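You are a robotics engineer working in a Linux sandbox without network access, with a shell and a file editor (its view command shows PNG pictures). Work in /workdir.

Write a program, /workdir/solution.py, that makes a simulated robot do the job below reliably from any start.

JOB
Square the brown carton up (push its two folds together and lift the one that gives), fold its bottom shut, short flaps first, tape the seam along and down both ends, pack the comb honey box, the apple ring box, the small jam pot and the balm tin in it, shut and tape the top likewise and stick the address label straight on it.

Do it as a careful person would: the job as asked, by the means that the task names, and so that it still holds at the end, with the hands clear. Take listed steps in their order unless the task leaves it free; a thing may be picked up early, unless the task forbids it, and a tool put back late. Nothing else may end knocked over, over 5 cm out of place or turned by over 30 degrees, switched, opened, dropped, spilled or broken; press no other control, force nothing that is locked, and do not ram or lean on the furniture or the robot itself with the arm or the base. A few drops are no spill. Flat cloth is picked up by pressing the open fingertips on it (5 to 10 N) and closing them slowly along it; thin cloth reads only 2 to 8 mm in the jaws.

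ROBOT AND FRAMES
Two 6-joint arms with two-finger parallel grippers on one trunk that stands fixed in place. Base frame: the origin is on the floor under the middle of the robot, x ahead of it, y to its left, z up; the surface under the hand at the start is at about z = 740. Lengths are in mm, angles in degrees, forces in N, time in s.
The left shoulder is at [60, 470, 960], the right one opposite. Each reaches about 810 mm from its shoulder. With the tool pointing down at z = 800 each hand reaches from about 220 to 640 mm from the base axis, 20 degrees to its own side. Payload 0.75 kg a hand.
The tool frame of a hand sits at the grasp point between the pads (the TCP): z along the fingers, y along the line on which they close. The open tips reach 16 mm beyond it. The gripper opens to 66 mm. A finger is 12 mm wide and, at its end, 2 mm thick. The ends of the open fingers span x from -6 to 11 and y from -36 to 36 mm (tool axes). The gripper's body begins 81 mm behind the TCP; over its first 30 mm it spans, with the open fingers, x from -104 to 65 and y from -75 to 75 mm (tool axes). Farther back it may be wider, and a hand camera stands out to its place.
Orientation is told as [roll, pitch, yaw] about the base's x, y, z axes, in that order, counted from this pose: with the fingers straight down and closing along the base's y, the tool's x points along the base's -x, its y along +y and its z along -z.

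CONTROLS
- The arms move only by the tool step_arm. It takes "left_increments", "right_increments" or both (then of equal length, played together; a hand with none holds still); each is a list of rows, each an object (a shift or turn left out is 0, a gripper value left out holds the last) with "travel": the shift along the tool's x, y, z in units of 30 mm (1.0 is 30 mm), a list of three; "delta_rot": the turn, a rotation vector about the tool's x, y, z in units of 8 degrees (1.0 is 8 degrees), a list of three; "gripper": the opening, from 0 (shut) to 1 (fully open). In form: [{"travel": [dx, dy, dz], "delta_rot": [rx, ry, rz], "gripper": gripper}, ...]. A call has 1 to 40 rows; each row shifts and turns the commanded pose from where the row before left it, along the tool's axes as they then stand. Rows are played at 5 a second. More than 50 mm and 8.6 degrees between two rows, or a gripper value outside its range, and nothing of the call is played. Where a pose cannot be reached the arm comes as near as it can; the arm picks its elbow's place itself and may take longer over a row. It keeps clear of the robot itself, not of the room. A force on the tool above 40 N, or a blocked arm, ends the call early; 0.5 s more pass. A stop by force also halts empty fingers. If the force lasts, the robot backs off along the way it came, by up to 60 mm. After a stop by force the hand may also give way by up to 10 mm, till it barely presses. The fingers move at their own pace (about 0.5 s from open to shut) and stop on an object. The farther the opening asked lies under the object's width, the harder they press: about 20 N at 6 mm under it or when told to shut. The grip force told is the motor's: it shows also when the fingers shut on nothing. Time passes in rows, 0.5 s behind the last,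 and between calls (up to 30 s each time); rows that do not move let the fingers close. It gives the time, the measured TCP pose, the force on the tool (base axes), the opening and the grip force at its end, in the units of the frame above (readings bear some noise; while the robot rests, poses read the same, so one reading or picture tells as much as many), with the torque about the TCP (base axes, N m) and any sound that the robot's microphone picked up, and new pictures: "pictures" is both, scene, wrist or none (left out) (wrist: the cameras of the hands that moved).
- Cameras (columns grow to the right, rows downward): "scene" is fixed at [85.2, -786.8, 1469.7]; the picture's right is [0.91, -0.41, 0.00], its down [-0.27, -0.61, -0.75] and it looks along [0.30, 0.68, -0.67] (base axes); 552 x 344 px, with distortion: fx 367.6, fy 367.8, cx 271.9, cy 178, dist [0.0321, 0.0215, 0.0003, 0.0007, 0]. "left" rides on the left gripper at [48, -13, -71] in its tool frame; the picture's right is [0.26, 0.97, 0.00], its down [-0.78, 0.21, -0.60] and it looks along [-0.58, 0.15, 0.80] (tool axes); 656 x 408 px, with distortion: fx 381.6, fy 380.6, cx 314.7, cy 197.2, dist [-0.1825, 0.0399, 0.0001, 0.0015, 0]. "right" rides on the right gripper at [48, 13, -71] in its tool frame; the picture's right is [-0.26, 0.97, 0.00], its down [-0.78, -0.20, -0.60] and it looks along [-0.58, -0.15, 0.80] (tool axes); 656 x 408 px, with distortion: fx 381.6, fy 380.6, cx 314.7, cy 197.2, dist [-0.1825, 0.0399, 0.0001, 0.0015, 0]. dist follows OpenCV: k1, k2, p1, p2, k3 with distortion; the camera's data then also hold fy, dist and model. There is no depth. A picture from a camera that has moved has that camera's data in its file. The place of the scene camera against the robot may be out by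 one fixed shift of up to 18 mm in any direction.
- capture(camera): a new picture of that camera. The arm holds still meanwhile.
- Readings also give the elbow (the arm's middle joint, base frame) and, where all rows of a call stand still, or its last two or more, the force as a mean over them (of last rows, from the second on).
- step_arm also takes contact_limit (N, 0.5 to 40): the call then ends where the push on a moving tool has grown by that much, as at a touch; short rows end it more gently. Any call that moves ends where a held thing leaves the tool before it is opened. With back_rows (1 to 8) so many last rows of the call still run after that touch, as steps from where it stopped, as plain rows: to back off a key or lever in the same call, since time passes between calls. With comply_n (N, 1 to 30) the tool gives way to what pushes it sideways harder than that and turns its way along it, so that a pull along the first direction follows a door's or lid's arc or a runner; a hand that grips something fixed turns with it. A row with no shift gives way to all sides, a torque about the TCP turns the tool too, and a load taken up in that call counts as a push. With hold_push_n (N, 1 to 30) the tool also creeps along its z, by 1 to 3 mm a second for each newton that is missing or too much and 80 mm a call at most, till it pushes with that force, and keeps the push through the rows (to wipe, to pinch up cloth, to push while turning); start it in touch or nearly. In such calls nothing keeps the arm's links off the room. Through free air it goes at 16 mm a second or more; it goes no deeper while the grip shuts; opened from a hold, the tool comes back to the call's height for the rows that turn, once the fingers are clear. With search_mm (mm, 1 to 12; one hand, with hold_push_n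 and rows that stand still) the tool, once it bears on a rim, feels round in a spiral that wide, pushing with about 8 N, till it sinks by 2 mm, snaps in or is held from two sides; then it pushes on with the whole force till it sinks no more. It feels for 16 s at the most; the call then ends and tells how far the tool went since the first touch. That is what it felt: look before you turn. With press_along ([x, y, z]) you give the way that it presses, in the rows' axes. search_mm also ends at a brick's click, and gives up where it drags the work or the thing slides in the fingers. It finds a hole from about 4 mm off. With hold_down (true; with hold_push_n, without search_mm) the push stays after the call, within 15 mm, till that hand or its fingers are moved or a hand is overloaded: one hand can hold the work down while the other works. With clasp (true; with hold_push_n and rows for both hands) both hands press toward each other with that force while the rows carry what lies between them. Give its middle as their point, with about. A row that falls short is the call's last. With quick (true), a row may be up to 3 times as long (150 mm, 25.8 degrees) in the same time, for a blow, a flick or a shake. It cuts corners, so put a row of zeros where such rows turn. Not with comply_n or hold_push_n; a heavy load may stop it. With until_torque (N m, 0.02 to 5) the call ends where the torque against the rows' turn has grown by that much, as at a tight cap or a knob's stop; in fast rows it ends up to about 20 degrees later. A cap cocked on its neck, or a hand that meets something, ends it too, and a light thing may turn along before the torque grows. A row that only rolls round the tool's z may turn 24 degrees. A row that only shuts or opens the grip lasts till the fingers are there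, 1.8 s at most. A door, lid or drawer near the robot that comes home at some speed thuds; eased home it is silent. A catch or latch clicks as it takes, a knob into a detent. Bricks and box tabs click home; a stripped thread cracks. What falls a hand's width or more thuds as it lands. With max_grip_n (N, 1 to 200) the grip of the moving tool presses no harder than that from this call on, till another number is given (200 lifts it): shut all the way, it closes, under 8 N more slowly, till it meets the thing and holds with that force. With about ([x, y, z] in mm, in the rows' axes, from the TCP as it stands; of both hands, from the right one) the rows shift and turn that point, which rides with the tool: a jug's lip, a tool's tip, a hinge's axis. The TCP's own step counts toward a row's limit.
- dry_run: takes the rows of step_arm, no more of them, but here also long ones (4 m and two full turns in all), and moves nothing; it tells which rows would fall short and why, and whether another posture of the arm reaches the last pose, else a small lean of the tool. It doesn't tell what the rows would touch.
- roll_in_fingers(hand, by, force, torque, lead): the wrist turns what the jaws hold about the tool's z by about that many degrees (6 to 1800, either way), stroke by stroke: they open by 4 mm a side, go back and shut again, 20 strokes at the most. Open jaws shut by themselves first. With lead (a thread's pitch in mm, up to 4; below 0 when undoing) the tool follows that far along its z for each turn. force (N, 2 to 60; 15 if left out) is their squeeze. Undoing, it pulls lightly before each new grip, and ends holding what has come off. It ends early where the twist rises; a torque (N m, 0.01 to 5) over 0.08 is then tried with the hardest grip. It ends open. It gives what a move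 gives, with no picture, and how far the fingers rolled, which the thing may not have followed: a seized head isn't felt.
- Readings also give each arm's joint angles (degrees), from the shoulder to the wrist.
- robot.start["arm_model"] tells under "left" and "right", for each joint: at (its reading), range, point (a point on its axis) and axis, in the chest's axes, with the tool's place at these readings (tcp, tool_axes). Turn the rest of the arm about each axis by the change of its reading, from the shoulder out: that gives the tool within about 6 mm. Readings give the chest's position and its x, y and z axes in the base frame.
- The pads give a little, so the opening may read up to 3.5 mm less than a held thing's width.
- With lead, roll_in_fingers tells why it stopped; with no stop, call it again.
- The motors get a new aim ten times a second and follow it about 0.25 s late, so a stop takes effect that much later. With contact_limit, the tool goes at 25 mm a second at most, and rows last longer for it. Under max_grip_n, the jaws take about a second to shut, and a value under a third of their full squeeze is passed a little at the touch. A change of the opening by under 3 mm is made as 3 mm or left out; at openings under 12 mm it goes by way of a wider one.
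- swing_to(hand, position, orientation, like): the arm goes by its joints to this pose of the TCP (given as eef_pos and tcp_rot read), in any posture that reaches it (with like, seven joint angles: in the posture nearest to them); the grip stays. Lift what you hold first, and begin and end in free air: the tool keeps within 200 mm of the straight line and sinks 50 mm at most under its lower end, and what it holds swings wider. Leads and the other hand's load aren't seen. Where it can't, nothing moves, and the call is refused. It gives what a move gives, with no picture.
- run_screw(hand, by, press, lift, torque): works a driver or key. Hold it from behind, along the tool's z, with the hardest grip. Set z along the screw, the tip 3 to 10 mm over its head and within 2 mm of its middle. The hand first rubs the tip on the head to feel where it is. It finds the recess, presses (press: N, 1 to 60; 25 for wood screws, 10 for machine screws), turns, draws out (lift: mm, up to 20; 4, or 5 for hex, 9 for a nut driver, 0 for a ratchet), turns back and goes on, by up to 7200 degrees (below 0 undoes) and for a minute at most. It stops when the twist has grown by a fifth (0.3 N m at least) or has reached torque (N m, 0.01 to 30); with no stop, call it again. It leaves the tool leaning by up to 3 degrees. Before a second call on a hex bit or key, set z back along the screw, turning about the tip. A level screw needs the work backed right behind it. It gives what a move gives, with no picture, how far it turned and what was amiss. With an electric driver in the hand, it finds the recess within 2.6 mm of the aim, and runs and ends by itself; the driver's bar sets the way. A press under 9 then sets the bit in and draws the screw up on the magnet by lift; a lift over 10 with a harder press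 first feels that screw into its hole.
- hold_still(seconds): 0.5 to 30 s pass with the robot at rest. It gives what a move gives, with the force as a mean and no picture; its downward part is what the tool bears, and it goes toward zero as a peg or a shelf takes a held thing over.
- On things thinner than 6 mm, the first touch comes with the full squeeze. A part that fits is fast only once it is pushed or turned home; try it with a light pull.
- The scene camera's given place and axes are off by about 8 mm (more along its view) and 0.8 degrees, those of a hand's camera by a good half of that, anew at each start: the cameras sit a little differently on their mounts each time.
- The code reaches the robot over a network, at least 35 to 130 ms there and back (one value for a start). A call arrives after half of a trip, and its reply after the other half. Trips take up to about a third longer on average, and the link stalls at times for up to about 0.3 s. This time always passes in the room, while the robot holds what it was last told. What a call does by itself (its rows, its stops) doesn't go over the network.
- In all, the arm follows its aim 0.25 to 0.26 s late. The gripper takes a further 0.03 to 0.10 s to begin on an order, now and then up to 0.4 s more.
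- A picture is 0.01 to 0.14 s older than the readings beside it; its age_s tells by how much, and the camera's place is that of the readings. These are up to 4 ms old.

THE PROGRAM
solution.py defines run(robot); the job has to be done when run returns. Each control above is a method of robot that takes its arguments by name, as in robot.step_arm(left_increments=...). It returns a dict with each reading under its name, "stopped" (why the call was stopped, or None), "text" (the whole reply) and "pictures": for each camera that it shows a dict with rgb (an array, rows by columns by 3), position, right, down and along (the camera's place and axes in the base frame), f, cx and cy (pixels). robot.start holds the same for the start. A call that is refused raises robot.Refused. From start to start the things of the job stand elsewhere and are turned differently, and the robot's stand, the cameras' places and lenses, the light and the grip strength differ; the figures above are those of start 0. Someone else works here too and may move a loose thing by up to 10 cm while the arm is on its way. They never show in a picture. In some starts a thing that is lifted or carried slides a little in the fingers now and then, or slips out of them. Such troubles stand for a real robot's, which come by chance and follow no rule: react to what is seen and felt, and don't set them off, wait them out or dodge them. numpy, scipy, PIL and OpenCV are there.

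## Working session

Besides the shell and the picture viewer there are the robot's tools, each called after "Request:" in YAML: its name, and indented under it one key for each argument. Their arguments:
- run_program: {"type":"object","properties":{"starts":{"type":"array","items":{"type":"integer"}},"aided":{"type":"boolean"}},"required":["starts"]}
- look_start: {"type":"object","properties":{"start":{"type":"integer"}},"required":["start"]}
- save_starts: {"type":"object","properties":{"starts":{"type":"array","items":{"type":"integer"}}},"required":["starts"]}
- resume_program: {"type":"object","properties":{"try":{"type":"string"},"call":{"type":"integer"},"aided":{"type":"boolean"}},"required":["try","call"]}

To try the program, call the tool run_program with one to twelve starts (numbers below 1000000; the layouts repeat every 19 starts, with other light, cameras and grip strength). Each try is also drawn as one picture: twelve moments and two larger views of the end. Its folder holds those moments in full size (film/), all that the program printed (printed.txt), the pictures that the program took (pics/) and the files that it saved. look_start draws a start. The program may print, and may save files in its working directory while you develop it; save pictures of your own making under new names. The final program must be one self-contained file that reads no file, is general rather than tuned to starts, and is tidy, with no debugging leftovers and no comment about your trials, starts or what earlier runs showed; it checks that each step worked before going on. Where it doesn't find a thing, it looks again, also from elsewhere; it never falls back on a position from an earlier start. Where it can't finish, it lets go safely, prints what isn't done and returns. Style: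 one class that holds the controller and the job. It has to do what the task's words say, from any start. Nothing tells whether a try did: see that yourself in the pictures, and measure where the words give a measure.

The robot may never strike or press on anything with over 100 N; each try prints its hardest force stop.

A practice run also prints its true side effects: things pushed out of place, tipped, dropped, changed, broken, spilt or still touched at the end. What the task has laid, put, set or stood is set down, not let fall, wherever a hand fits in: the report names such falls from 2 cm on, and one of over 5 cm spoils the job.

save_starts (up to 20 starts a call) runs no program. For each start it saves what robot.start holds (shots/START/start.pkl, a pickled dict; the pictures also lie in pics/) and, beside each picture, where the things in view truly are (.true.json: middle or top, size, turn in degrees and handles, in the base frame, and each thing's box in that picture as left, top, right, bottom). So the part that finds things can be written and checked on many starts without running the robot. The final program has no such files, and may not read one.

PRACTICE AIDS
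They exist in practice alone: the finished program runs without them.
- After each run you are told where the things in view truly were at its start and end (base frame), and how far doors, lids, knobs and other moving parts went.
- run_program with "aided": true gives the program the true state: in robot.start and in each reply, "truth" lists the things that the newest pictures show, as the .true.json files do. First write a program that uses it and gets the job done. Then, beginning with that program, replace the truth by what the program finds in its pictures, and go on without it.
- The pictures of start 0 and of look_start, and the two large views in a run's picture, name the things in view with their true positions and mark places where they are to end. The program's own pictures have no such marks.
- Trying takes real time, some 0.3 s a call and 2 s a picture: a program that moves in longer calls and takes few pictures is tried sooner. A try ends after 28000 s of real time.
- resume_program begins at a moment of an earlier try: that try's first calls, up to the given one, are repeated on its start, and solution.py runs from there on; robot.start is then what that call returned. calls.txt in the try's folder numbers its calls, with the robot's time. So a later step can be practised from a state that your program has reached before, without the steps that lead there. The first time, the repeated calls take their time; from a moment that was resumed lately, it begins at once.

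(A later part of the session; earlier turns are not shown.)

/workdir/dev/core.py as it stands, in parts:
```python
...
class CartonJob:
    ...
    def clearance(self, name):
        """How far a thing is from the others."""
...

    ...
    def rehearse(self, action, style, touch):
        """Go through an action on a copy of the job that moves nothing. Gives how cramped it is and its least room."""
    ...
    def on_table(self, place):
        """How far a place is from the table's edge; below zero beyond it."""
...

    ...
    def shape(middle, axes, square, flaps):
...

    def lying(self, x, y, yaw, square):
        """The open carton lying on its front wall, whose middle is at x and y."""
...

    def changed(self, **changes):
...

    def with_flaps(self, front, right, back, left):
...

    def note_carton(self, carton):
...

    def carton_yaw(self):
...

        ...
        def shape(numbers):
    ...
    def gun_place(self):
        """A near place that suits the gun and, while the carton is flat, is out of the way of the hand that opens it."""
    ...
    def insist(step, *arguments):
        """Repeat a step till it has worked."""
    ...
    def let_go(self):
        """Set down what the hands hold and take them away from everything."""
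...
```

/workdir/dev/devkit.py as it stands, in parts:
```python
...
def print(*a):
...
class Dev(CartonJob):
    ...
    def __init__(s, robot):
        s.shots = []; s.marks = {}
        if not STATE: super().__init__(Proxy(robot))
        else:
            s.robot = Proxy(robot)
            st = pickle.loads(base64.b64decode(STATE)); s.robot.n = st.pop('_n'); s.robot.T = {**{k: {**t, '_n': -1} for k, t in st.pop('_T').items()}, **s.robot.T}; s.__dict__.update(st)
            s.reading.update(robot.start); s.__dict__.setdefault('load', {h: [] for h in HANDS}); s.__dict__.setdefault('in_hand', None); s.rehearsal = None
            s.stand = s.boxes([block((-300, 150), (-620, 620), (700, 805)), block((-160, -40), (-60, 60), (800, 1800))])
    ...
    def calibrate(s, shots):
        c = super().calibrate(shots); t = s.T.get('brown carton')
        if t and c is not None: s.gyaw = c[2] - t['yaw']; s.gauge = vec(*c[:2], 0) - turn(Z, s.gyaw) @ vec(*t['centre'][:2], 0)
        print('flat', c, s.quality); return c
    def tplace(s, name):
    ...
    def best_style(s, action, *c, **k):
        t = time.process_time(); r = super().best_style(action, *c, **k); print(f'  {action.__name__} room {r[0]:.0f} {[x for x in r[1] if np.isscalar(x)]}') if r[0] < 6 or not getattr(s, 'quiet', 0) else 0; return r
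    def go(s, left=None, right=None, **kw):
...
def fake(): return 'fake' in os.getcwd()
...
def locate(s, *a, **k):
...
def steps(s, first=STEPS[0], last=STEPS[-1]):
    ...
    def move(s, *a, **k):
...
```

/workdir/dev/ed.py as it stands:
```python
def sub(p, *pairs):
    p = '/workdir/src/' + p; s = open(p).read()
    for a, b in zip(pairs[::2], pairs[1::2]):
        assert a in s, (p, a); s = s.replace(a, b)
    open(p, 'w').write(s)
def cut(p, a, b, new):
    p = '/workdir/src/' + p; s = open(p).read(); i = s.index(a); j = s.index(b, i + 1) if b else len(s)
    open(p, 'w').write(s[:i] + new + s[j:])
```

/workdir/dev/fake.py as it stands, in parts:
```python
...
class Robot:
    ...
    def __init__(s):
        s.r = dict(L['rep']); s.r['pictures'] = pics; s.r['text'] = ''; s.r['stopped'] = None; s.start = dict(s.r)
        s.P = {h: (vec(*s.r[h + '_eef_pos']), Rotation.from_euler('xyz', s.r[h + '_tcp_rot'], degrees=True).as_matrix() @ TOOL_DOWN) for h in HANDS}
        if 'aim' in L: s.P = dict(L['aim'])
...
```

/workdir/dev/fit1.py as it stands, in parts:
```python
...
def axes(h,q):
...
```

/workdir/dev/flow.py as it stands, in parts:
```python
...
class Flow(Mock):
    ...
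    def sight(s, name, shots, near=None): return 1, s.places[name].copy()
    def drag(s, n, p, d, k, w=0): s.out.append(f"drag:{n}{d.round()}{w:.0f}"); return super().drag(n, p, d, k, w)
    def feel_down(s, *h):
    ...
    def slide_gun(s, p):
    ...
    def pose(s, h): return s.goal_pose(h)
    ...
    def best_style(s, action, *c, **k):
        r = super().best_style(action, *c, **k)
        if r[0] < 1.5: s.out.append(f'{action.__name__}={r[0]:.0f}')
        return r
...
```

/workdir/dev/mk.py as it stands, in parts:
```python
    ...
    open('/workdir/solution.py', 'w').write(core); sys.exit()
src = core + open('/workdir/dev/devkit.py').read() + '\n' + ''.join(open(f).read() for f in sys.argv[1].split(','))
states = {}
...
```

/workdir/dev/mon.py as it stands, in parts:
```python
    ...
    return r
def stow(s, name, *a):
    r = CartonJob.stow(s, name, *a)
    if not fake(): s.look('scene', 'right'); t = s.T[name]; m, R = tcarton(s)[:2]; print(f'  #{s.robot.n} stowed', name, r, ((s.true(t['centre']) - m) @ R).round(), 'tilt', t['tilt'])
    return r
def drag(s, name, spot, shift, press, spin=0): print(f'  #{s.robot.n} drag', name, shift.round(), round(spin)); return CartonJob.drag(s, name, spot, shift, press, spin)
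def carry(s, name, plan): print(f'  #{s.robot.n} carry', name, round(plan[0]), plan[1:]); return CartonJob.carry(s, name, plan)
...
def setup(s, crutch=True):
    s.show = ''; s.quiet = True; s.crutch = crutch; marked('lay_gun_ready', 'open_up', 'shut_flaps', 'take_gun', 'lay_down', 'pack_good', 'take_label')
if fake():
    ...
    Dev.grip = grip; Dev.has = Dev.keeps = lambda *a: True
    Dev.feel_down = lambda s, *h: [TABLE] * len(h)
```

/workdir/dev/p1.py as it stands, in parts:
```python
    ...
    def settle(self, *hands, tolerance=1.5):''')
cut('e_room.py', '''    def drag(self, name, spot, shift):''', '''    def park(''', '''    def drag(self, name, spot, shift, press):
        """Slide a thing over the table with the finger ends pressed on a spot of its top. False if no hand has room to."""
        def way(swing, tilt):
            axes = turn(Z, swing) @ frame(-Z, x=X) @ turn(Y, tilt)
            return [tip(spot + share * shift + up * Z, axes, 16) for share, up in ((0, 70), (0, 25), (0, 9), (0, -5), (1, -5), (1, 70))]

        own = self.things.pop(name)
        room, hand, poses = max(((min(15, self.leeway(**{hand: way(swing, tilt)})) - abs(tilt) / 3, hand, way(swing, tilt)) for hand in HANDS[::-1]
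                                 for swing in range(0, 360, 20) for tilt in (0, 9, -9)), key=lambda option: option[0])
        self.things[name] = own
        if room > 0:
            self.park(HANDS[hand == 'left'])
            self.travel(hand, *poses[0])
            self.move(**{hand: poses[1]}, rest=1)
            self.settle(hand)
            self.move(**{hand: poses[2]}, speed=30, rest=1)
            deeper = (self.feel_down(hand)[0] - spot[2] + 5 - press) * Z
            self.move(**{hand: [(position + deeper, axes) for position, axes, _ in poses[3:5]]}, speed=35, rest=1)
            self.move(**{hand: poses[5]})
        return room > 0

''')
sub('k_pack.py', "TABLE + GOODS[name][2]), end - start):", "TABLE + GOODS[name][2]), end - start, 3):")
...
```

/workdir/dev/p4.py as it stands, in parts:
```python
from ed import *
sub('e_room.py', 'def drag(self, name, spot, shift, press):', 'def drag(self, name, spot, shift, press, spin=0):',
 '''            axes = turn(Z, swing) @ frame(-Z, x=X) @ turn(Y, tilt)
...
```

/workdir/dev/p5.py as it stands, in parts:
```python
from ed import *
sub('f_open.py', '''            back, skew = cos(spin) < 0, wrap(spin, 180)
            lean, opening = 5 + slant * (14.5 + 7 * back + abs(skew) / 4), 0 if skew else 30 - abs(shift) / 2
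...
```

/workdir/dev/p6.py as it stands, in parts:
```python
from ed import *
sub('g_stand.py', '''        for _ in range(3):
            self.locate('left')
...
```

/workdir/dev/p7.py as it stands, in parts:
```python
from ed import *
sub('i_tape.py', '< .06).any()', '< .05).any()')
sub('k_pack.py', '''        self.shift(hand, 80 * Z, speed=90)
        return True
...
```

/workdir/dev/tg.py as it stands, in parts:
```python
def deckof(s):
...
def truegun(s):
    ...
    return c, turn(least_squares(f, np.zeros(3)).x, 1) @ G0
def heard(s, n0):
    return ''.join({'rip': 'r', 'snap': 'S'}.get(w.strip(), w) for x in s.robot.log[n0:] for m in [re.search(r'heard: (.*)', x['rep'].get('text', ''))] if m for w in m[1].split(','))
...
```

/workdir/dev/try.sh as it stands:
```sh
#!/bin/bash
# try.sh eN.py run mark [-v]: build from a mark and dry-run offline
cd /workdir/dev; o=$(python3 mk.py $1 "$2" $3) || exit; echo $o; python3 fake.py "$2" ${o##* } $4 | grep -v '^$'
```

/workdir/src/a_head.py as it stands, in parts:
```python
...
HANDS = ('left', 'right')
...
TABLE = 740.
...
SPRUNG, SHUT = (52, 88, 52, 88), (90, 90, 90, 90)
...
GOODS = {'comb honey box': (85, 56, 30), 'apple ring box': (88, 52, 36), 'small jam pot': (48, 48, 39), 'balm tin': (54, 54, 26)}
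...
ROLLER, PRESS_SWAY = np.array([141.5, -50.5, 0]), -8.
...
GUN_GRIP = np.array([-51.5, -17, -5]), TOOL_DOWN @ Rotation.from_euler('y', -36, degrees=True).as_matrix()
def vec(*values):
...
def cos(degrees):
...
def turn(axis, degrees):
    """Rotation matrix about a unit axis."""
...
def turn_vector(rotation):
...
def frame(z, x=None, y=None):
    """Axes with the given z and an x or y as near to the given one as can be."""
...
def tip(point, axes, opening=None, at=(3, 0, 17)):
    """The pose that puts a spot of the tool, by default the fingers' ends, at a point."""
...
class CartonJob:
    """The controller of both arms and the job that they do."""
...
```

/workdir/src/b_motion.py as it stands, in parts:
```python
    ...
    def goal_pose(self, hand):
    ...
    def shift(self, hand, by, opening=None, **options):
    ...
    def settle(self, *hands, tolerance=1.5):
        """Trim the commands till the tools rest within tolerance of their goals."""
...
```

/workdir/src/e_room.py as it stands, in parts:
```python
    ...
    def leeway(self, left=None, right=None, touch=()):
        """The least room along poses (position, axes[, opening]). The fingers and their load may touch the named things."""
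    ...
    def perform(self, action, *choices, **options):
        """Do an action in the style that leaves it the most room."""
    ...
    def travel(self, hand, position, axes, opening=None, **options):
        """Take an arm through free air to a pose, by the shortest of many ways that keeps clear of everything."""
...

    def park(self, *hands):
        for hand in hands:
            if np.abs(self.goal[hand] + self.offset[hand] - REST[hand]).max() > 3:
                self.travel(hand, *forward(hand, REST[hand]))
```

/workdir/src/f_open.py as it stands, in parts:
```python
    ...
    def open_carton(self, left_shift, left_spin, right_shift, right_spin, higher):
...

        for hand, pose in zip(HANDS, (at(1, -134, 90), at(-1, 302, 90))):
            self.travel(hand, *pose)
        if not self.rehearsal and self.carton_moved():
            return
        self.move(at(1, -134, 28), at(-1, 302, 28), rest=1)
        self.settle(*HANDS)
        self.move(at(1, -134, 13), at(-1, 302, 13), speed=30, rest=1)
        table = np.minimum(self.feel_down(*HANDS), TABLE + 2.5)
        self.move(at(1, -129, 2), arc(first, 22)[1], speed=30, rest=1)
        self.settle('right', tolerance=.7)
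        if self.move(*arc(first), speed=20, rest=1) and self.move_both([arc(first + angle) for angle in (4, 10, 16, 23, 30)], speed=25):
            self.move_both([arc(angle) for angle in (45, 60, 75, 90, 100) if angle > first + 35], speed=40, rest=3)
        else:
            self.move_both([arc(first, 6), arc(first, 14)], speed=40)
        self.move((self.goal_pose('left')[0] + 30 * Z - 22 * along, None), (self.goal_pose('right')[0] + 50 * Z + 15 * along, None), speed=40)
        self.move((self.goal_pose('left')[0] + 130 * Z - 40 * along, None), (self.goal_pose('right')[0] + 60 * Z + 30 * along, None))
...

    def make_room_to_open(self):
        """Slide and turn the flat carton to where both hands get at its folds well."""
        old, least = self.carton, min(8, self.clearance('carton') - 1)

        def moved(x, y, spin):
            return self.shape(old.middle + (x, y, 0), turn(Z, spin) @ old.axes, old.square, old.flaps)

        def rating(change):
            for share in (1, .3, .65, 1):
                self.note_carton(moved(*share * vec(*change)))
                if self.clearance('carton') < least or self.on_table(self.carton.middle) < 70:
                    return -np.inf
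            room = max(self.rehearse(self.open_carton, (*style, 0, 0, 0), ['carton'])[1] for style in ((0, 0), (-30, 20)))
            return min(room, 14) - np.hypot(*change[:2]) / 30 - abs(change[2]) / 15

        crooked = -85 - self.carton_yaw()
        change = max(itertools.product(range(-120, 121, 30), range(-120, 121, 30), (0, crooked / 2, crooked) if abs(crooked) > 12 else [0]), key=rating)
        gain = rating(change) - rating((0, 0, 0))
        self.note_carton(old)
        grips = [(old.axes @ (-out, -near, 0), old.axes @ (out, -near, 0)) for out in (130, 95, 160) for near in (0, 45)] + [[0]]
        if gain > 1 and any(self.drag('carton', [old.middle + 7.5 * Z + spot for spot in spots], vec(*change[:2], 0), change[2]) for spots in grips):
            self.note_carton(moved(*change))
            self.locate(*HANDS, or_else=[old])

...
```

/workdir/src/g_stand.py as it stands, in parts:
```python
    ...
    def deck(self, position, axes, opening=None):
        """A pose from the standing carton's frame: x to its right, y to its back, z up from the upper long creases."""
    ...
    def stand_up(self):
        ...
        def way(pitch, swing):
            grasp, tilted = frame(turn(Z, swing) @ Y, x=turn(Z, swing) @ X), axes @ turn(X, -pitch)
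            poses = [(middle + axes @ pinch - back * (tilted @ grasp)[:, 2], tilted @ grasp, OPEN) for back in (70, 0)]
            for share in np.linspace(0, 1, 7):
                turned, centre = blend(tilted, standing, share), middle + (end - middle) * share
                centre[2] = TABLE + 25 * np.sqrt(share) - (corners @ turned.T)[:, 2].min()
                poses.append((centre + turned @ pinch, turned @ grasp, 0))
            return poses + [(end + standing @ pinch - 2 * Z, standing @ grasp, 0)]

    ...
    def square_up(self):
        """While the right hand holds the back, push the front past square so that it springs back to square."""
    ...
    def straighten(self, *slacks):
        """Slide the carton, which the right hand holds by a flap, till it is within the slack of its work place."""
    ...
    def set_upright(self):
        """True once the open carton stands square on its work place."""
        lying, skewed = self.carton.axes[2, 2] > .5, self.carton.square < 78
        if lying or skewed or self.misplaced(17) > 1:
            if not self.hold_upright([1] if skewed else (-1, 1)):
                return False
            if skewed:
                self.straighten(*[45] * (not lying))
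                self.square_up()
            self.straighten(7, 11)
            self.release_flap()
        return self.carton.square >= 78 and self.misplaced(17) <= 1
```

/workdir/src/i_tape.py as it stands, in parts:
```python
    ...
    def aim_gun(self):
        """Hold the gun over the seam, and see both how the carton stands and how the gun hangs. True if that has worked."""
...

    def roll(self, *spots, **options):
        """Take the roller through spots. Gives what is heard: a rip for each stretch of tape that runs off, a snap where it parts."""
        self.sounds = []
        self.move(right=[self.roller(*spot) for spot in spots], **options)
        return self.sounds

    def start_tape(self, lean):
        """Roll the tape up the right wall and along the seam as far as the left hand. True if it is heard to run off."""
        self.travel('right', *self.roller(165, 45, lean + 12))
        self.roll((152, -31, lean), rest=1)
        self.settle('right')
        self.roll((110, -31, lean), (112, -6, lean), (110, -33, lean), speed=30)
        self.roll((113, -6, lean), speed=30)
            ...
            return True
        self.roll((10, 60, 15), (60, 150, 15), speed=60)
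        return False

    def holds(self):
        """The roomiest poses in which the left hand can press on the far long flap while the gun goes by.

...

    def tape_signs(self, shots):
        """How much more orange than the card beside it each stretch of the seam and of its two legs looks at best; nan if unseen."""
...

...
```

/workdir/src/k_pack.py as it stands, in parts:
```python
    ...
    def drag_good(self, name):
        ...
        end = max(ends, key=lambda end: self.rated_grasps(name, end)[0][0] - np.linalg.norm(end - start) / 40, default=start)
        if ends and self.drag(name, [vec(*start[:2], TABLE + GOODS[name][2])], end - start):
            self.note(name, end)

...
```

```bash
cd /workdir/dev; cat > x.py <<'E'
from ed import *
sub('g_stand.py', """            if skewed:
                self.straighten(*[45] * (not lying))
                self.square_up()
""", """            if skewed and not lying:
                self.straighten(45)
            if skewed:
                self.square_up()
""")
sub('i_tape.py', """        self.roll((10, 60, 15), (60, 150, 15), speed=60)
        return False
""", """        self.roll((10, 60, 15), (60, 150, 15), speed=60)
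        self.shift('left', 60 * Z)
        self.note_carton(self.with_flaps(*SPRUNG))
        return False
""")
s = open('devkit.py').read().replace("print('flat', c, s.quality)", "print('flat', c)"); open('devkit.py', 'w').write(s)
s = open('flow.py').read()
s = s.replace("""    def drag(s, n, p, d, k, w=0): s.out.append(f"drag:{n}{d.round()}{w:.0f}"); return super().drag(n, p, d, k, w)""", """    def drag(s, n, p, d, w=0): r = super().drag(n, p, d, w); s.out.append(f"drag{len(p)}:{n}{d.round()}{w:.0f}{'' if r else 'NO'}"); return r
    def opening(s, h): return max(2.5, super().opening(h))
    def fit_gun(s, shots): return GUN_GRIP
    def roll(s, *a, **k): super().roll(*a, **k); return ['rip'] * 3 + ['snap'] * (a[-1][0] < -100)""")
open('flow.py', 'w').write(s)
s = open('mon.py').read()
s = s[s.index('def tape_signs'):].replace('probe, ', 'aim_gun, stand_up, ')
s = s.replace("def drag(s, name, spot, shift, press, spin=0): print(f'  #{s.robot.n} drag', name, shift.round(), round(spin)); return CartonJob.drag(s, name, spot, shift, press, spin)",
 "def drag(s, name, spots, shift, spin=0): r = CartonJob.drag(s, name, spots, shift, spin); print(f'  #{s.robot.n} drag{len(spots)}', name, shift.round(), round(spin), r); return r")
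i, j = s.index('def roll('), s.index('def stow(')
s = s[:i] + open('tg.py').read().split('def heard')[0] + '''def aim_gun(s):
    if fake(): s.fit_gun = lambda shots: GUN_GRIP
    s.fits = []; r = CartonJob.aim_gun(s)
    if fake(): del s.fit_gun
    elif r and 'red tape gun' in s.T:
        c, G = truegun(s); o, D = deckof(s); p, R = s.pose('right'); o2, D2 = s.deck(0 * Z, np.eye(3))[:2]
        print(f'  #{s.robot.n} aim', (s.in_hand[0] - GUN_GRIP[0]).round(), turn_vector(s.in_hand[1] @ GUN_GRIP[1].T).round(), 'seen', ((p + R @ ((ROLLER - s.in_hand[0]) @ s.in_hand[1]) - o2) @ D2).round(), 'true', ((c + G @ ROLLER - o) @ D).round(), s.carton.flaps[0].round())
    else: print(f'  #{s.robot.n} aim', r, s.fits)
    return r
def stand_up(s):
    CartonJob.stand_up(s); print(f'  #{s.robot.n} stood g', s.opening('right'))
def roll(s, *spots, **k):
    if s.rehearsal: return CartonJob.roll(s, *spots, **k)
    r = CartonJob.roll(s, *spots, **k)
    if fake(): return ['rip'] * 3 + ['snap'] * (spots[-1][0] < -100)
    (p, R), (p0, R0) = s.pose('right'), s.goal_pose('right'); a = (ROLLER - s.in_hand[0]) @ s.in_hand[1]
    s.lags = getattr(s, 'lags', '') + ' ' + ','.join(f'{x:.0f}' for x in (p + R @ a - p0 - R0 @ a) @ s.deck(Z, np.eye(3))[1]) + ''.join(x[0] for x in r).replace('s', 'S')
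    if spots[-1][1] >= 130: print('  lags', s.lags); s.lags = ''
    return r
''' + s[j:]
s = s.replace("    Dev.feel_down =", "    Dev.opening = lambda s, h: max(2.5, CartonJob.opening(s, h))\n    Dev.feel_down =").replace("'shut_flaps', 'take_gun'", "'set_upright', 'fold_flaps', 'aim_gun', 'run_tape'")
open('mon.py', 'w').write(s)
E
python3 x.py; python3 mk.py; time python3 flow.py
```

```text
multiprocessing.pool.RemoteTraceback: 
"""
Traceback (most recent call last):
  File "/workdir/dev/flow.py", line 48, in one
    try: getattr(s, n)()
         ~~~~~~~~~~~~~^^
  File "/workdir/dev/core.py", line 1910, in square_carton
    self.open_up()
    ~~~~~~~~~~~~^^
  File "/workdir/dev/core.py", line 1172, in open_up
    if cramped(7):
       ~~~~~~~^^^
  File "/workdir/dev/core.py", line 1169, in cramped
    return self.carton.square < 10 and self.best_style(self.open_carton, shifts, spins[:3], shifts, spins[:3], [0])[0] < wanted
                                       ~~~~~~~~~~~~~~~^^^^^^^^^^^^^^^^^^^^^^^^^^^^^^^^^^^^^^^^^^^^^^^^^^^^^^^^^^^^^
  File "/workdir/dev/flow.py", line 42, in best_style
    r = super().best_style(action, *c, **k)
  File "/workdir/dev/core.py", line 792, in best_style
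    picks = min((picks[:index] + (pick,) + picks[index + 1:] for pick in range(len(choices[index]))), key=cost)
  File "/workdir/dev/core.py", line 787, in cost
    known[picks] = self.rehearse(action, [row[pick] for row, pick in zip(choices, picks)], touch)
                   ~~~~~~~~~~~~~^^^^^^^^^^^^^^^^^^^^^^^^^^^^^^^^^^^^^^^^^^^^^^^^^^^^^^^^^^^^^^^^^
  File "/workdir/dev/core.py", line 776, in rehearse
    getattr(twin, action.__name__)(*style)
    ~~~~~~~~~~~~~~~~~~~~~~~~~~~~~~^^^^^^^^
  File "/workdir/dev/core.py", line 1128, in open_carton
    self.move(at(1, -129, 2), arc(first, 22)[1], speed=30, rest=1)
              ~~^^^^^^^^^^^^
  File "/workdir/dev/core.py", line 1113, in at
    return tip(vec(x, y, table[side < 0] + up) + out * along + shift * across, axes, opening, (8, -2 * np.sign(spin), 17))
               ~~~^^^^^^^^^^^^^^^^^^^^^^^^^^^^
  File "/workdir/dev/core.py", line 76, in vec
    return np.array(values, float)
           ~~~~~~~~^^^^^^^^^^^^^^^
ValueError: setting an array element with a sequence. The requested array has an inhomogeneous shape after 1 dimensions. The detected shape was (3,) + inhomogeneous part.
"""

The above exception was the direct cause of the following exception:

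Traceback (most recent call last):
  File "/workdir/dev/flow.py", line 58, in <module>
    for o in Pool(2).imap(one, [int(a) for a in sys.argv[1:]] or range(19)): print(o, flush=True)
             ~~~~~~~~~~~~^^^^^^^^^^^^^^^^^^^^^^^^^^^^^^^^^^^^^^^^^^^^^^^^^^
ValueError: setting an array element with a sequence. The requested array has an inhomogeneous shape after 1 dimensions. The detected shape was (3,) + inhomogeneous part.

real	0m0.730s
user	0m0.470s
sys	0m0.250s
```

```bash
cd /workdir/dev; cat > x.py <<'E'
from ed import *
sub('f_open.py', "table = np.minimum(self.feel_down(*HANDS), TABLE + 2.5)", "table = [min(felt, TABLE + 2.5) for felt in self.feel_down(*HANDS)]")
E
python3 x.py; python3 mk.py; time python3 flow.py
```

```text
0: nudge lay_label=-0 20s
1: slide[ 480 -635   15] nudge slide[ 485 -576    9] 19s
2: slide[ 380 -610   15] nudge slide[ 372 -594    0] lay_label=-0 21s
3: nudge 19s
4: slide[ 430 -610   15] nudge slide[ 418 -436   15] lay_label=-0 21s
5: nudge lay_label=-0 23s
6: nudge 19s
7: slide[ 480 -610   15] drag2:carton[-30.  30.   0.]6NO drag2:carton[-30.  30.   0.]6NO drag2:carton[-30.  30.   0.]6NO drag2:carton[-30.  30.   0.]6NO drag2:carton[-30.  30.   0.]6NO drag2:carton[-30.  30.   0.]6NO drag1:carton[-30.  30.   0.]6 nudge slide[ 529 -510    0] 26s
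8: slide[ 405 -635   15] nudge slide[ 511 -505    5] 21s
9: nudge lay_label=-0 19s
10: slide[ 380 -635    5] nudge slide[ 374 -497    5] lay_label=-0 18s
11: slide[ 380 -610   15] nudge slide[ 380 -512   -6] lay_label=-0 19s
12: slide[ 380 -610   15] nudge slide[ 360 -529   10] lay_label=-0 20s
13: slide[ 380 -610   15] nudge slide[ 392 -476   10] lay_label=-0 21s
14: slide[ 380 -660    5] drag2:carton[-60.   0.   0.]-23NO drag2:carton[-60.   0.   0.]-23NO drag2:carton[-60.   0.   0.]-23NO drag2:carton[-60.   0.   0.]-23NO drag2:carton[-60.   0.   0.]-23NO drag2:carton[-60.   0.   0.]-23NO drag1:carton[-60.   0.   0.]-23 nudge slide[ 354 -590   14] lay_label=-0 24s
15: open_carton=-2 drag2:carton[-90. -30.   0.]0NO drag2:carton[-90. -30.   0.]0NO drag2:carton[-90. -30.   0.]0NO drag2:carton[-90. -30.   0.]0NO drag2:carton[-90. -30.   0.]0NO drag2:carton[-90. -30.   0.]0NO drag1:carton[-90. -30.   0.]0 nudge 24s
16: open_carton=-6 drag2:carton[-30.   0.   0.]-20NO drag2:carton[-30.   0.   0.]-20NO drag2:carton[-30.   0.   0.]-20NO drag2:carton[-30.   0.   0.]-20NO drag2:carton[-30.   0.   0.]-20 nudge drag1:comb honey box[ 30. -18.   0.]0 lay_label=-0 29s
17: drag2:carton[-30.  30.   0.]-24NO drag2:carton[-30.  30.   0.]-24NO drag2:carton[-30.  30.   0.]-24NO drag2:carton[-30.  30.   0.]-24NO drag2:carton[-30.  30.   0.]-24NO drag2:carton[-30.  30.   0.]-24NO drag1:carton[-30.  30.   0.]-24 nudge lay_label=-0 25s
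18: nudge lay_label=-0 19s
real	3m34.420s
user	6m47.080s
sys	0m0.376s
```

```bash
cd /workdir/dev; cat > t64.py <<'E'
from flow import *
shifts, spins = (0, 15, -15, 30, -30), (0, 20, -20, 35, -35)
def one(k):
    cv2.setNumThreads(1); s = Flow(k); s.insist(s.lay_gun_ready); old = s.carton; least = min(8, s.clearance('carton') - 1)
    def full(): return CartonJob.best_style(s, s.open_carton, shifts, spins[:3], shifts, spins[:3], [0])
    def moved(x, y, spin): return s.shape(old.middle + (x, y, 0), turn(Z, spin) @ old.axes, old.square, old.flaps)
    def rating(change):
        for share in (1, .3, .65, 1):
            s.note_carton(moved(*share * vec(*change)))
            if s.clearance('carton') < least or s.on_table(s.carton.middle) < 70: return -np.inf
        return min(14, max(s.rehearse(s.open_carton, (*style, 0, 0, 0), ['carton'])[1] for style in ((0, 0), (-30, 20)))) - np.hypot(*change[:2]) / 30 - abs(change[2]) / 15
    r0 = full(); o = f'{k}: {old.middle[:2].round()} y{s.carton_yaw():.0f} clear{least:.0f} now {r0[0]:.0f} {r0[1]}'
    if r0[0] < 9:
        cr = -85 - s.carton_yaw()
        for sp in (0, cr / 2, cr):
            c = max(itertools.product(range(-120, 121, 20), range(-120, 121, 20), [sp]), key=rating); v = rating(c); r = full(); o += f' | {np.round(c)} {v:.0f} {r[0]:.0f} {r[1][:4]}'
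    return o
for o in Pool(2).imap(one, range(19)): print(o, flush=True)
E
time python3 t64.py
```

```text
0: [ 358. -280.] y-90 clear8 now 12 [0, 20, -15, 0, 0]
1: [ 432. -273.] y-56 clear-6 now 8 [-15, 0, 0, 0, 0] | [0 0 0] 6 8 [-15, 0, 0, 0] | [ 40.  40. -14.] 11 14 [-30, 20, 0, 0] | [-40.   0. -29.] 11 12 [0, 20, 0, 0]
2: [ 325. -272.] y-105 clear8 now 11 [-30, 20, 15, 0, 0]
3: [ 288. -350.] y-94 clear8 now 6 [-30, 20, 0, 0, 0] | [40 40  0] 8 10 [-30, 20, 0, 0] | [60. 40.  4.] 8 11 [-30, 20, 0, 0] | [ 0. 20.  9.] 8 9 [0, 0, 0, 0]
4: [ 368. -114.] y-80 clear8 now 13 [0, 0, 0, 0, 0]
5: [ 358. -230.] y-90 clear8 now 15 [0, 0, -15, 0, 0]
6: [ 351. -278.] y-96 clear8 now 13 [-30, 20, 0, 0, 0]
7: [ 458. -223.] y-98 clear8 now 6 [-30, -20, 0, 0, 0] | [-60  40   0] 12 15 [0, 0, 0, 0] | [-40.   0.   6.] 12 13 [-15, 0, 0, 0] | [-20.  40.  13.] 11 13 [0, 0, 0, 0]
8: [ 404. -250.] y-70 clear8 now 17 [0, 20, 0, 0, 0]
9: [ 358. -230.] y-90 clear8 now 15 [0, 0, -15, 0, 0]
10: [ 439. -193.] y-95 clear4 now 14 [-30, 0, 0, 0, 0]
11: [ 327. -204.] y-93 clear8 now 18 [0, 0, 0, 0, 0]
12: [ 297. -241.] y-94 clear8 now 16 [0, 0, 0, 0, 0]
13: [ 358. -130.] y-90 clear8 now 19 [0, 0, 0, 0, 0]
14: [ 361. -296.] y-62 clear8 now 3 [15, 0, 0, 0, 0] | [ 20 -20   0] 2 3 [0, 0, 0, 0] | [ 40.   0. -12.] 10 11 [0, 20, 0, 0] | [-60. -20. -23.] 7 10 [0, 20, 0, 0]
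15: [ 408. -280.] y-90 clear8 now -2 [-30, 20, 0, 0, 0] | [-80 -20   0] 11 11 [0, 20, 0, 0] | [-80. -20.   2.] 11 13 [0, 20, 0, 0] | [-60. -20.   5.] 12 12 [0, 20, 0, 0]
16: [ 349. -248.] y-65 clear-6 now -6 [0, 0, 0, 0, 0] | [60  0  0] 4 6 [0, 20, 0, 0] | [ 20. -40. -10.] 8 14 [0, 20, -15, 0] | [-20.   0. -20.] 12 15 [0, 0, 0, 0]
17: [ 357. -315.] y-61 clear8 now 4 [30, 0, 30, 0, 0] | [0 0 0] -17 4 [30, 0, 30, 0] | [ 20.  20. -12.] 4 6 [0, 20, 0, 0] | [  0.  20. -24.] 11 12 [0, 20, 0, 0]
18: [ 358. -280.] y-90 clear8 now 8 [-15, 0, -15, 0, 0] | [-40 -20   0] 10 12 [0, 20, 0, 0] | [-60. -20.   2.] 11 15 [0, 20, 0, 0] | [-60. -20.   5.] 11 13 [0, 0, 0, 0]
real	1m4.078s
user	1m53.652s
sys	0m0.281s
```

```bash
cd /workdir/dev; cat > x.py <<'E'
from ed import *
cut('e_room.py', "    def drag(", "    def park(", '''    def drag(self, name, spot, shift):
        """Slide a thing over the table with the finger ends pressed on a spot of its top. False if no hand has room to."""
        def way(swing, tilt):
            return [tip(spot + share * shift + up * Z, turn(Z, swing) @ frame(-Z, x=X) @ turn(Y, tilt), 16)
                    for share, up in ((0, 70), (0, 25), (0, 9), (0, -3), (1, -3), (1, 70))]

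        own = self.things.pop(name)
        room, hand, poses = max(((min(15, self.leeway(**{hand: way(swing, tilt)})) - abs(tilt) / 3, hand, way(swing, tilt))
                                 for hand in HANDS[::-1] for swing in range(0, 360, 20) for tilt in (0, 9, -9)), key=lambda option: option[0])
        self.things[name] = own
        if room > 0:
            self.park(HANDS[hand == 'left'])
            self.travel(hand, *poses[0])
            self.move(**{hand: poses[1]}, rest=1)
            self.settle(hand)
            self.move(**{hand: poses[2]}, speed=30, rest=1)
            higher = (self.feel_down(hand)[0] - spot[2]) * Z
            self.move(**{hand: [(position + higher, axes) for position, axes, _ in poses[3:5]]}, speed=35, rest=1)
            self.move(**{hand: poses[5]})
        return room > 0

''')
sub('k_pack.py', "[vec(*start[:2], TABLE + GOODS[name][2])]", "vec(*start[:2], TABLE + GOODS[name][2])")
cut('f_open.py', "    def make_room_to_open(", None, '''    def make_room_to_open(self, choices):
        """Slide the flat carton to where both hands get at its folds well."""
        old, least = self.carton, min(8, self.clearance('carton') - 1)

        def rating(shift, *choices):
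            for share in (1, .3, .65, 1):
                self.note_carton(self.shape(old.middle + share * shift, old.axes, old.square, old.flaps))
                if self.clearance('carton') < least or self.on_table(self.carton.middle) < 70:
                    return -np.inf
            return min(12, self.best_style(self.open_carton, *choices, [0])[0]) - np.linalg.norm(shift) / 30 - 1.5 * shift.any()

        shifts = sorted((vec(x, y, 0) for x in range(-120, 121, 30) for y in range(-90, 91, 30)),
                        key=lambda shift: -rating(shift, (0, -30), (0, 20), [0], [0]))
        shift = max([np.zeros(3)] + shifts[:6], key=lambda shift: rating(shift, *choices))
        self.note_carton(old)
        if shift.any() and self.drag('carton', old.middle + 7.5 * Z, shift):
            self.note_carton(self.changed(middle=old.middle + shift))
            self.locate(*HANDS, or_else=[old])

    def open_up(self):
        choices = ((0, 15, -15, 30, -30), (0, 20, -20, 35, -35)) * 2

        def cramped(wanted):
            return self.carton.square < 10 and self.best_style(self.open_carton, *choices, [0])[0] < wanted

        for higher in (0, -2, 1.5, -3.5, 0, 3):
            if cramped(6):
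                self.make_room_to_open(choices)
            if cramped(2):
                self.slide_gun(self.gun_place())
                self.make_room_to_open(choices)
            self.perform(self.open_carton, *choices, [higher])
            if self.carton.square > 45:
                return
        raise RuntimeError('the carton does not open')
''')
for f, a, b in (('flow.py', """def drag(s, n, p, d, w=0): r = super().drag(n, p, d, w); s.out.append(f"drag{len(p)}:{n}{d.round()}{w:.0f}{'' if r else 'NO'}"); return r""", """def drag(s, n, p, d): r = super().drag(n, p, d); s.out.append(f"drag:{n}{d.round()}{'' if r else 'NO'}"); return r"""),
   ('flow.py', "if r[0] < 1.5: s.out", "if r[0] < 3 and sys._getframe(1).f_code.co_name == 'perform': s.out"),
   ('mon.py', "def drag(s, name, spots, shift, spin=0): r = CartonJob.drag(s, name, spots, shift, spin); print(f'  #{s.robot.n} drag{len(spots)}', name, shift.round(), round(spin), r); return r", "def drag(s, name, spot, shift): r = CartonJob.drag(s, name, spot, shift); print(f'  #{s.robot.n} drag', name, shift.round(), r); return r"),
   ('devkit.py', "if r[0] < 6 or not getattr(s, 'quiet', 0) else 0", "if (r[0] < 6 or not getattr(s, 'quiet', 0)) and traceback.extract_stack()[-2].name == 'perform' else 0")):
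    s = open(f).read(); assert a in s, a; open(f, 'w').write(s.replace(a, b))
E
python3 x.py; python3 mk.py; cat > t65.py <<'E'
from flow import *
def one(k):
    cv2.setNumThreads(1); s = Flow(k); s.insist(s.lay_gun_ready); t = time.process_time(); s.open_up(); o = f'{k}: {s.out} {time.process_time() - t:.0f}s'; c = s.carton; x, y, _ = c.middle - c.axes[:, 0] * 85 * cos(c.square); yaw = s.carton_yaw(); o += f' {x:.0f} {y:.0f} y{yaw:.0f}'
    for sq in (48, 55, 65):
        s.note_carton(s.lying(x, y, yaw, sq)); res = []
        def lw(l, r, touch): v = CartonJob.leeway(s, l, r, touch); res.append(v); return v
        s.leeway = lw
        def stop(*a): raise KeyError
        s.park = stop
        try: s.stand_up()
        except KeyError: pass
        o += f' sq{sq} ' + str(np.reshape(res, (4, 4)).max(1).round().astype(int))
    return o
for o in Pool(2).imap(one, range(19)): print(o, flush=True)
E
time python3 t65.py
```

```text
0: [] 4s 358 -195 y-90 sq48 [-37 -24 -11  -2] sq55 [-24 -11   2  10] sq65 [-9  4 17 25]
1: ['slide[ 480 -635   15]'] 2s 384 -203 y-56 sq48 [-25  -6   0   2] sq55 [-14  -1   1   4] sq65 [0 1 4 6]
2: ['slide[ 380 -610   15]'] 3s 347 -190 y-105 sq48 [-37 -24 -12  -7] sq55 [-24 -11   1   5] sq65 [-9  3 15 19]
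3: [] 9s 294 -265 y-94 sq48 [-37 -24 -19 -15] sq55 [-24 -11  -6  -2] sq65 [-9  3  9 13]
4: ['slide[ 430 -610   15]'] 2s 353 -30 y-80 sq48 [-30 -22 -11  -2] sq55 [-19 -11   2  11] sq65 [-7  3 16 25]
5: [] 3s 358 -145 y-90 sq48 [-37 -24 -11  -2] sq55 [-24 -11   2  10] sq65 [-9  4 17 25]
6: [] 3s 360 -194 y-96 sq48 [-37 -24 -11  -3] sq55 [-24 -11   2  10] sq65 [-9  4 17 24]
7: ['slide[ 480 -610   15]'] 2s 470 -139 y-98 sq48 [-6  7 21 26] sq55 [ 3 17 28 27] sq65 [16 27 29 28]
8: ['slide[ 405 -635   15]'] 4s 375 -170 y-70 sq48 [-27  -7   2   9] sq55 [-14   1   9  15] sq65 [ 1 11 18 18]
9: [] 3s 358 -145 y-90 sq48 [-37 -24 -11  -2] sq55 [-24 -11   2  10] sq65 [-9  4 17 25]
10: ['slide[ 380 -635    5]'] 2s 446 -108 y-95 sq48 [-22  -5  16  27] sq55 [-10   8  27  28] sq65 [ 4 22 30 29]
11: ['slide[ 380 -610   15]'] 2s 331 -119 y-93 sq48 [-37 -24 -14 -11] sq55 [-24 -11  -2   1] sq65 [-9  3 12 15]
12: ['slide[ 380 -610   15]'] 2s 303 -156 y-94 sq48 [-37 -24 -19 -15] sq55 [-24 -11  -6  -2] sq65 [-9  3  9 13]
13: ['slide[ 380 -610   15]'] 2s 358 -45 y-90 sq48 [-37 -25 -12  -3] sq55 [-24 -12   1  10] sq65 [-9  3 16 24]
14: ['slide[ 380 -660    5]', 'open_carton=3'] 7s 321 -221 y-62 sq48 [-35 -23 -11  -3] sq55 [-23 -11   1   6] sq65 [-9  3  8  9]
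15: ['drag:carton[-30.   0.   0.]'] 9s 378 -195 y-90 sq48 [-30 -22 -10  -1] sq55 [-17 -10   2  12] sq65 [-4  5 17 26]
16: ['drag:carton[60.  0.  0.]'] 10s 373 -171 y-65 sq48 [-27  -6   2   9] sq55 [-14   2  11  17] sq65 [ 1 11 18 18]
17: [] 10s 316 -241 y-61 sq48 [-37 -25 -12  -3] sq55 [-24 -12   1   2] sq65 [-9  3  3  4]
18: [] 3s 358 -195 y-90 sq48 [-37 -24 -11  -2] sq55 [-24 -11   2  10] sq65 [-9  4 17 25]
real	0m44.614s
user	1m26.767s
sys	0m0.273s
```

```bash
cd /workdir/dev; cat > x.py <<'E'
from ed import *
sub('g_stand.py', "(middle + axes @ pinch - back *", "(middle + axes @ pinch + 11 * Z - back *")
E
python3 x.py; python3 mk.py; python3 t65.py | cut -d']' -f2-; cat > e38.py <<'E'
def exp(s):
    setup(s, False); steps(s, 'square_carton', 'square_carton'); s.let_go()
E
python3 mk.py mon.py,e38.py
```

```text
 4s 358 -195 y-90 sq48 [-26 -13   0   9] sq55 [-13   0  13  21] sq65 [ 2 15 27 27]
'] 2s 384 -203 y-56 sq48 [-15  -2   0   3] sq55 [-3 -1  2  5] sq65 [1 1 5 8]
'] 3s 347 -190 y-105 sq48 [-26 -13  -1   2] sq55 [-13   0  11  14] sq65 [ 2 14 26 29]
 8s 294 -265 y-94 sq48 [-26 -13  -8  -4] sq55 [-13   0   5   9] sq65 [ 2 14 20 23]
'] 2s 353 -30 y-80 sq48 [-20 -12   0   9] sq55 [-9  0 12 21] sq65 [ 2 14 27 26]
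 3s 358 -145 y-90 sq48 [-26 -13   0   9] sq55 [-13   0  13  21] sq65 [ 2 15 27 29]
 2s 360 -194 y-96 sq48 [-26 -13   0   8] sq55 [-13   0  13  20] sq65 [ 2 15 27 27]
'] 2s 470 -139 y-98 sq48 [ 1 15 27 26] sq55 [12 24 28 27] sq65 [20 29 29 28]
'] 3s 375 -170 y-70 sq48 [-16   2   8  15] sq55 [-3  8 17 17] sq65 [10 18 18 18]
 3s 358 -145 y-90 sq48 [-26 -13   0   9] sq55 [-13   0  13  21] sq65 [ 2 15 27 29]
'] 2s 446 -108 y-95 sq48 [-12   6  26  27] sq55 [ 0 18 29 28] sq65 [14 29 30 29]
'] 2s 331 -119 y-93 sq48 [-26 -13  -4  -1] sq55 [-13   0   8  11] sq65 [ 2 14 22 25]
'] 2s 303 -156 y-94 sq48 [-26 -13  -8  -4] sq55 [-13   0   5   9] sq65 [ 2 14 19 23]
'] 2s 358 -45 y-90 sq48 [-26 -14  -1   8] sq55 [-13  -1  12  20] sq65 [ 2 14 21 25]
', 'open_carton=3'] 7s 321 -221 y-62 sq48 [-24 -13  -1   5] sq55 [-12  -1   6   7] sq65 [ 2  7  8 10]
'] 9s 378 -195 y-90 sq48 [-19 -12   1  10] sq55 [-7  1 13 23] sq65 [ 4 16 27 27]
'] 10s 373 -171 y-65 sq48 [-16   2  11  15] sq55 [-3 11 17 17] sq65 [11 18 18 18]
 9s 316 -241 y-61 sq48 [-26 -14  -1   0] sq55 [-13  -1   1   2] sq65 [2 3 4 5]
 3s 358 -195 y-90 sq48 [-26 -13   0   9] sq55 [-13   0  13  21] sq65 [ 2 15 27 27]
```

```bash
cd /workdir/dev; cat > e38.py <<'E'
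def exp(s):
    setup(s, False); steps(s, 'shut_and_tape_bottom', 'shut_and_tape_bottom'); s.let_go()
E
./try.sh mon.py,e38.py '059_start33' square_carton; cat > e38.py <<'E'
def exp(s):
    setup(s, False); steps(s, 'square_carton', 'shut_and_tape_bottom'); s.let_go()
E
python3 mk.py mon.py,e38.py
```

```text
/workdir/runs/059_start33 call 112
Traceback (most recent call last):
  File "/workdir/dev/fake.py", line 29, in <module>
    runpy.run_path('/workdir/solution.py')['run'](Robot())
                                                  ~~~~~^^
  File "/workdir/dev/fake.py", line 13, in __init__
    s.P = {h: (vec(*s.r[h + '_eef_pos']), Rotation.from_euler('xyz', s.r[h + '_tcp_rot'], degrees=True).as_matrix() @ TOOL_DOWN) for h in HANDS}
                    ~~~^^^^^^^^^^^^^^^^
KeyError: 'left_eef_pos'
```

```bash
cd /workdir/dev; sed -i "s/s.r = dict(L\['rep'\]);/s.r = {k: v for l in D['log'] if l['n'] <= L['n'] for k, v in l['rep'].items()};/" fake.py; sed -i "s/s.rehearsal = None$/s.rehearsal = None; s.sounds = []/" devkit.py; cat > e39.py <<'E'
def exp(s):
    setup(s, False); steps(s, 'shut_and_tape_bottom', 'turn_carton_over'); s.let_go()
E
./try.sh mon.py,e39.py '059_start33' square_carton; python3 mk.py mon.py,e38.py
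```

```text
/workdir/runs/059_start33 call 112
== set_upright #112 322s cpu1
  shut_flaps room 5 [-27, 0]
== fold_flaps #142 403s cpu3
== aim_gun #154 430s cpu4
== run_tape #181 508s cpu6
  tape 100 100 100 100 100 100 100 100 100 100 100 100 100 100 100 100
== shut_and_tape_bottom #186 525s cpu7
== lay_down #191 543s cpu10
== lay_down2 #202 573s cpu11
  #212 stood g 2.5
== set_upright2 #219 617s cpu12
== turn_carton_over #219 617s cpu12
```

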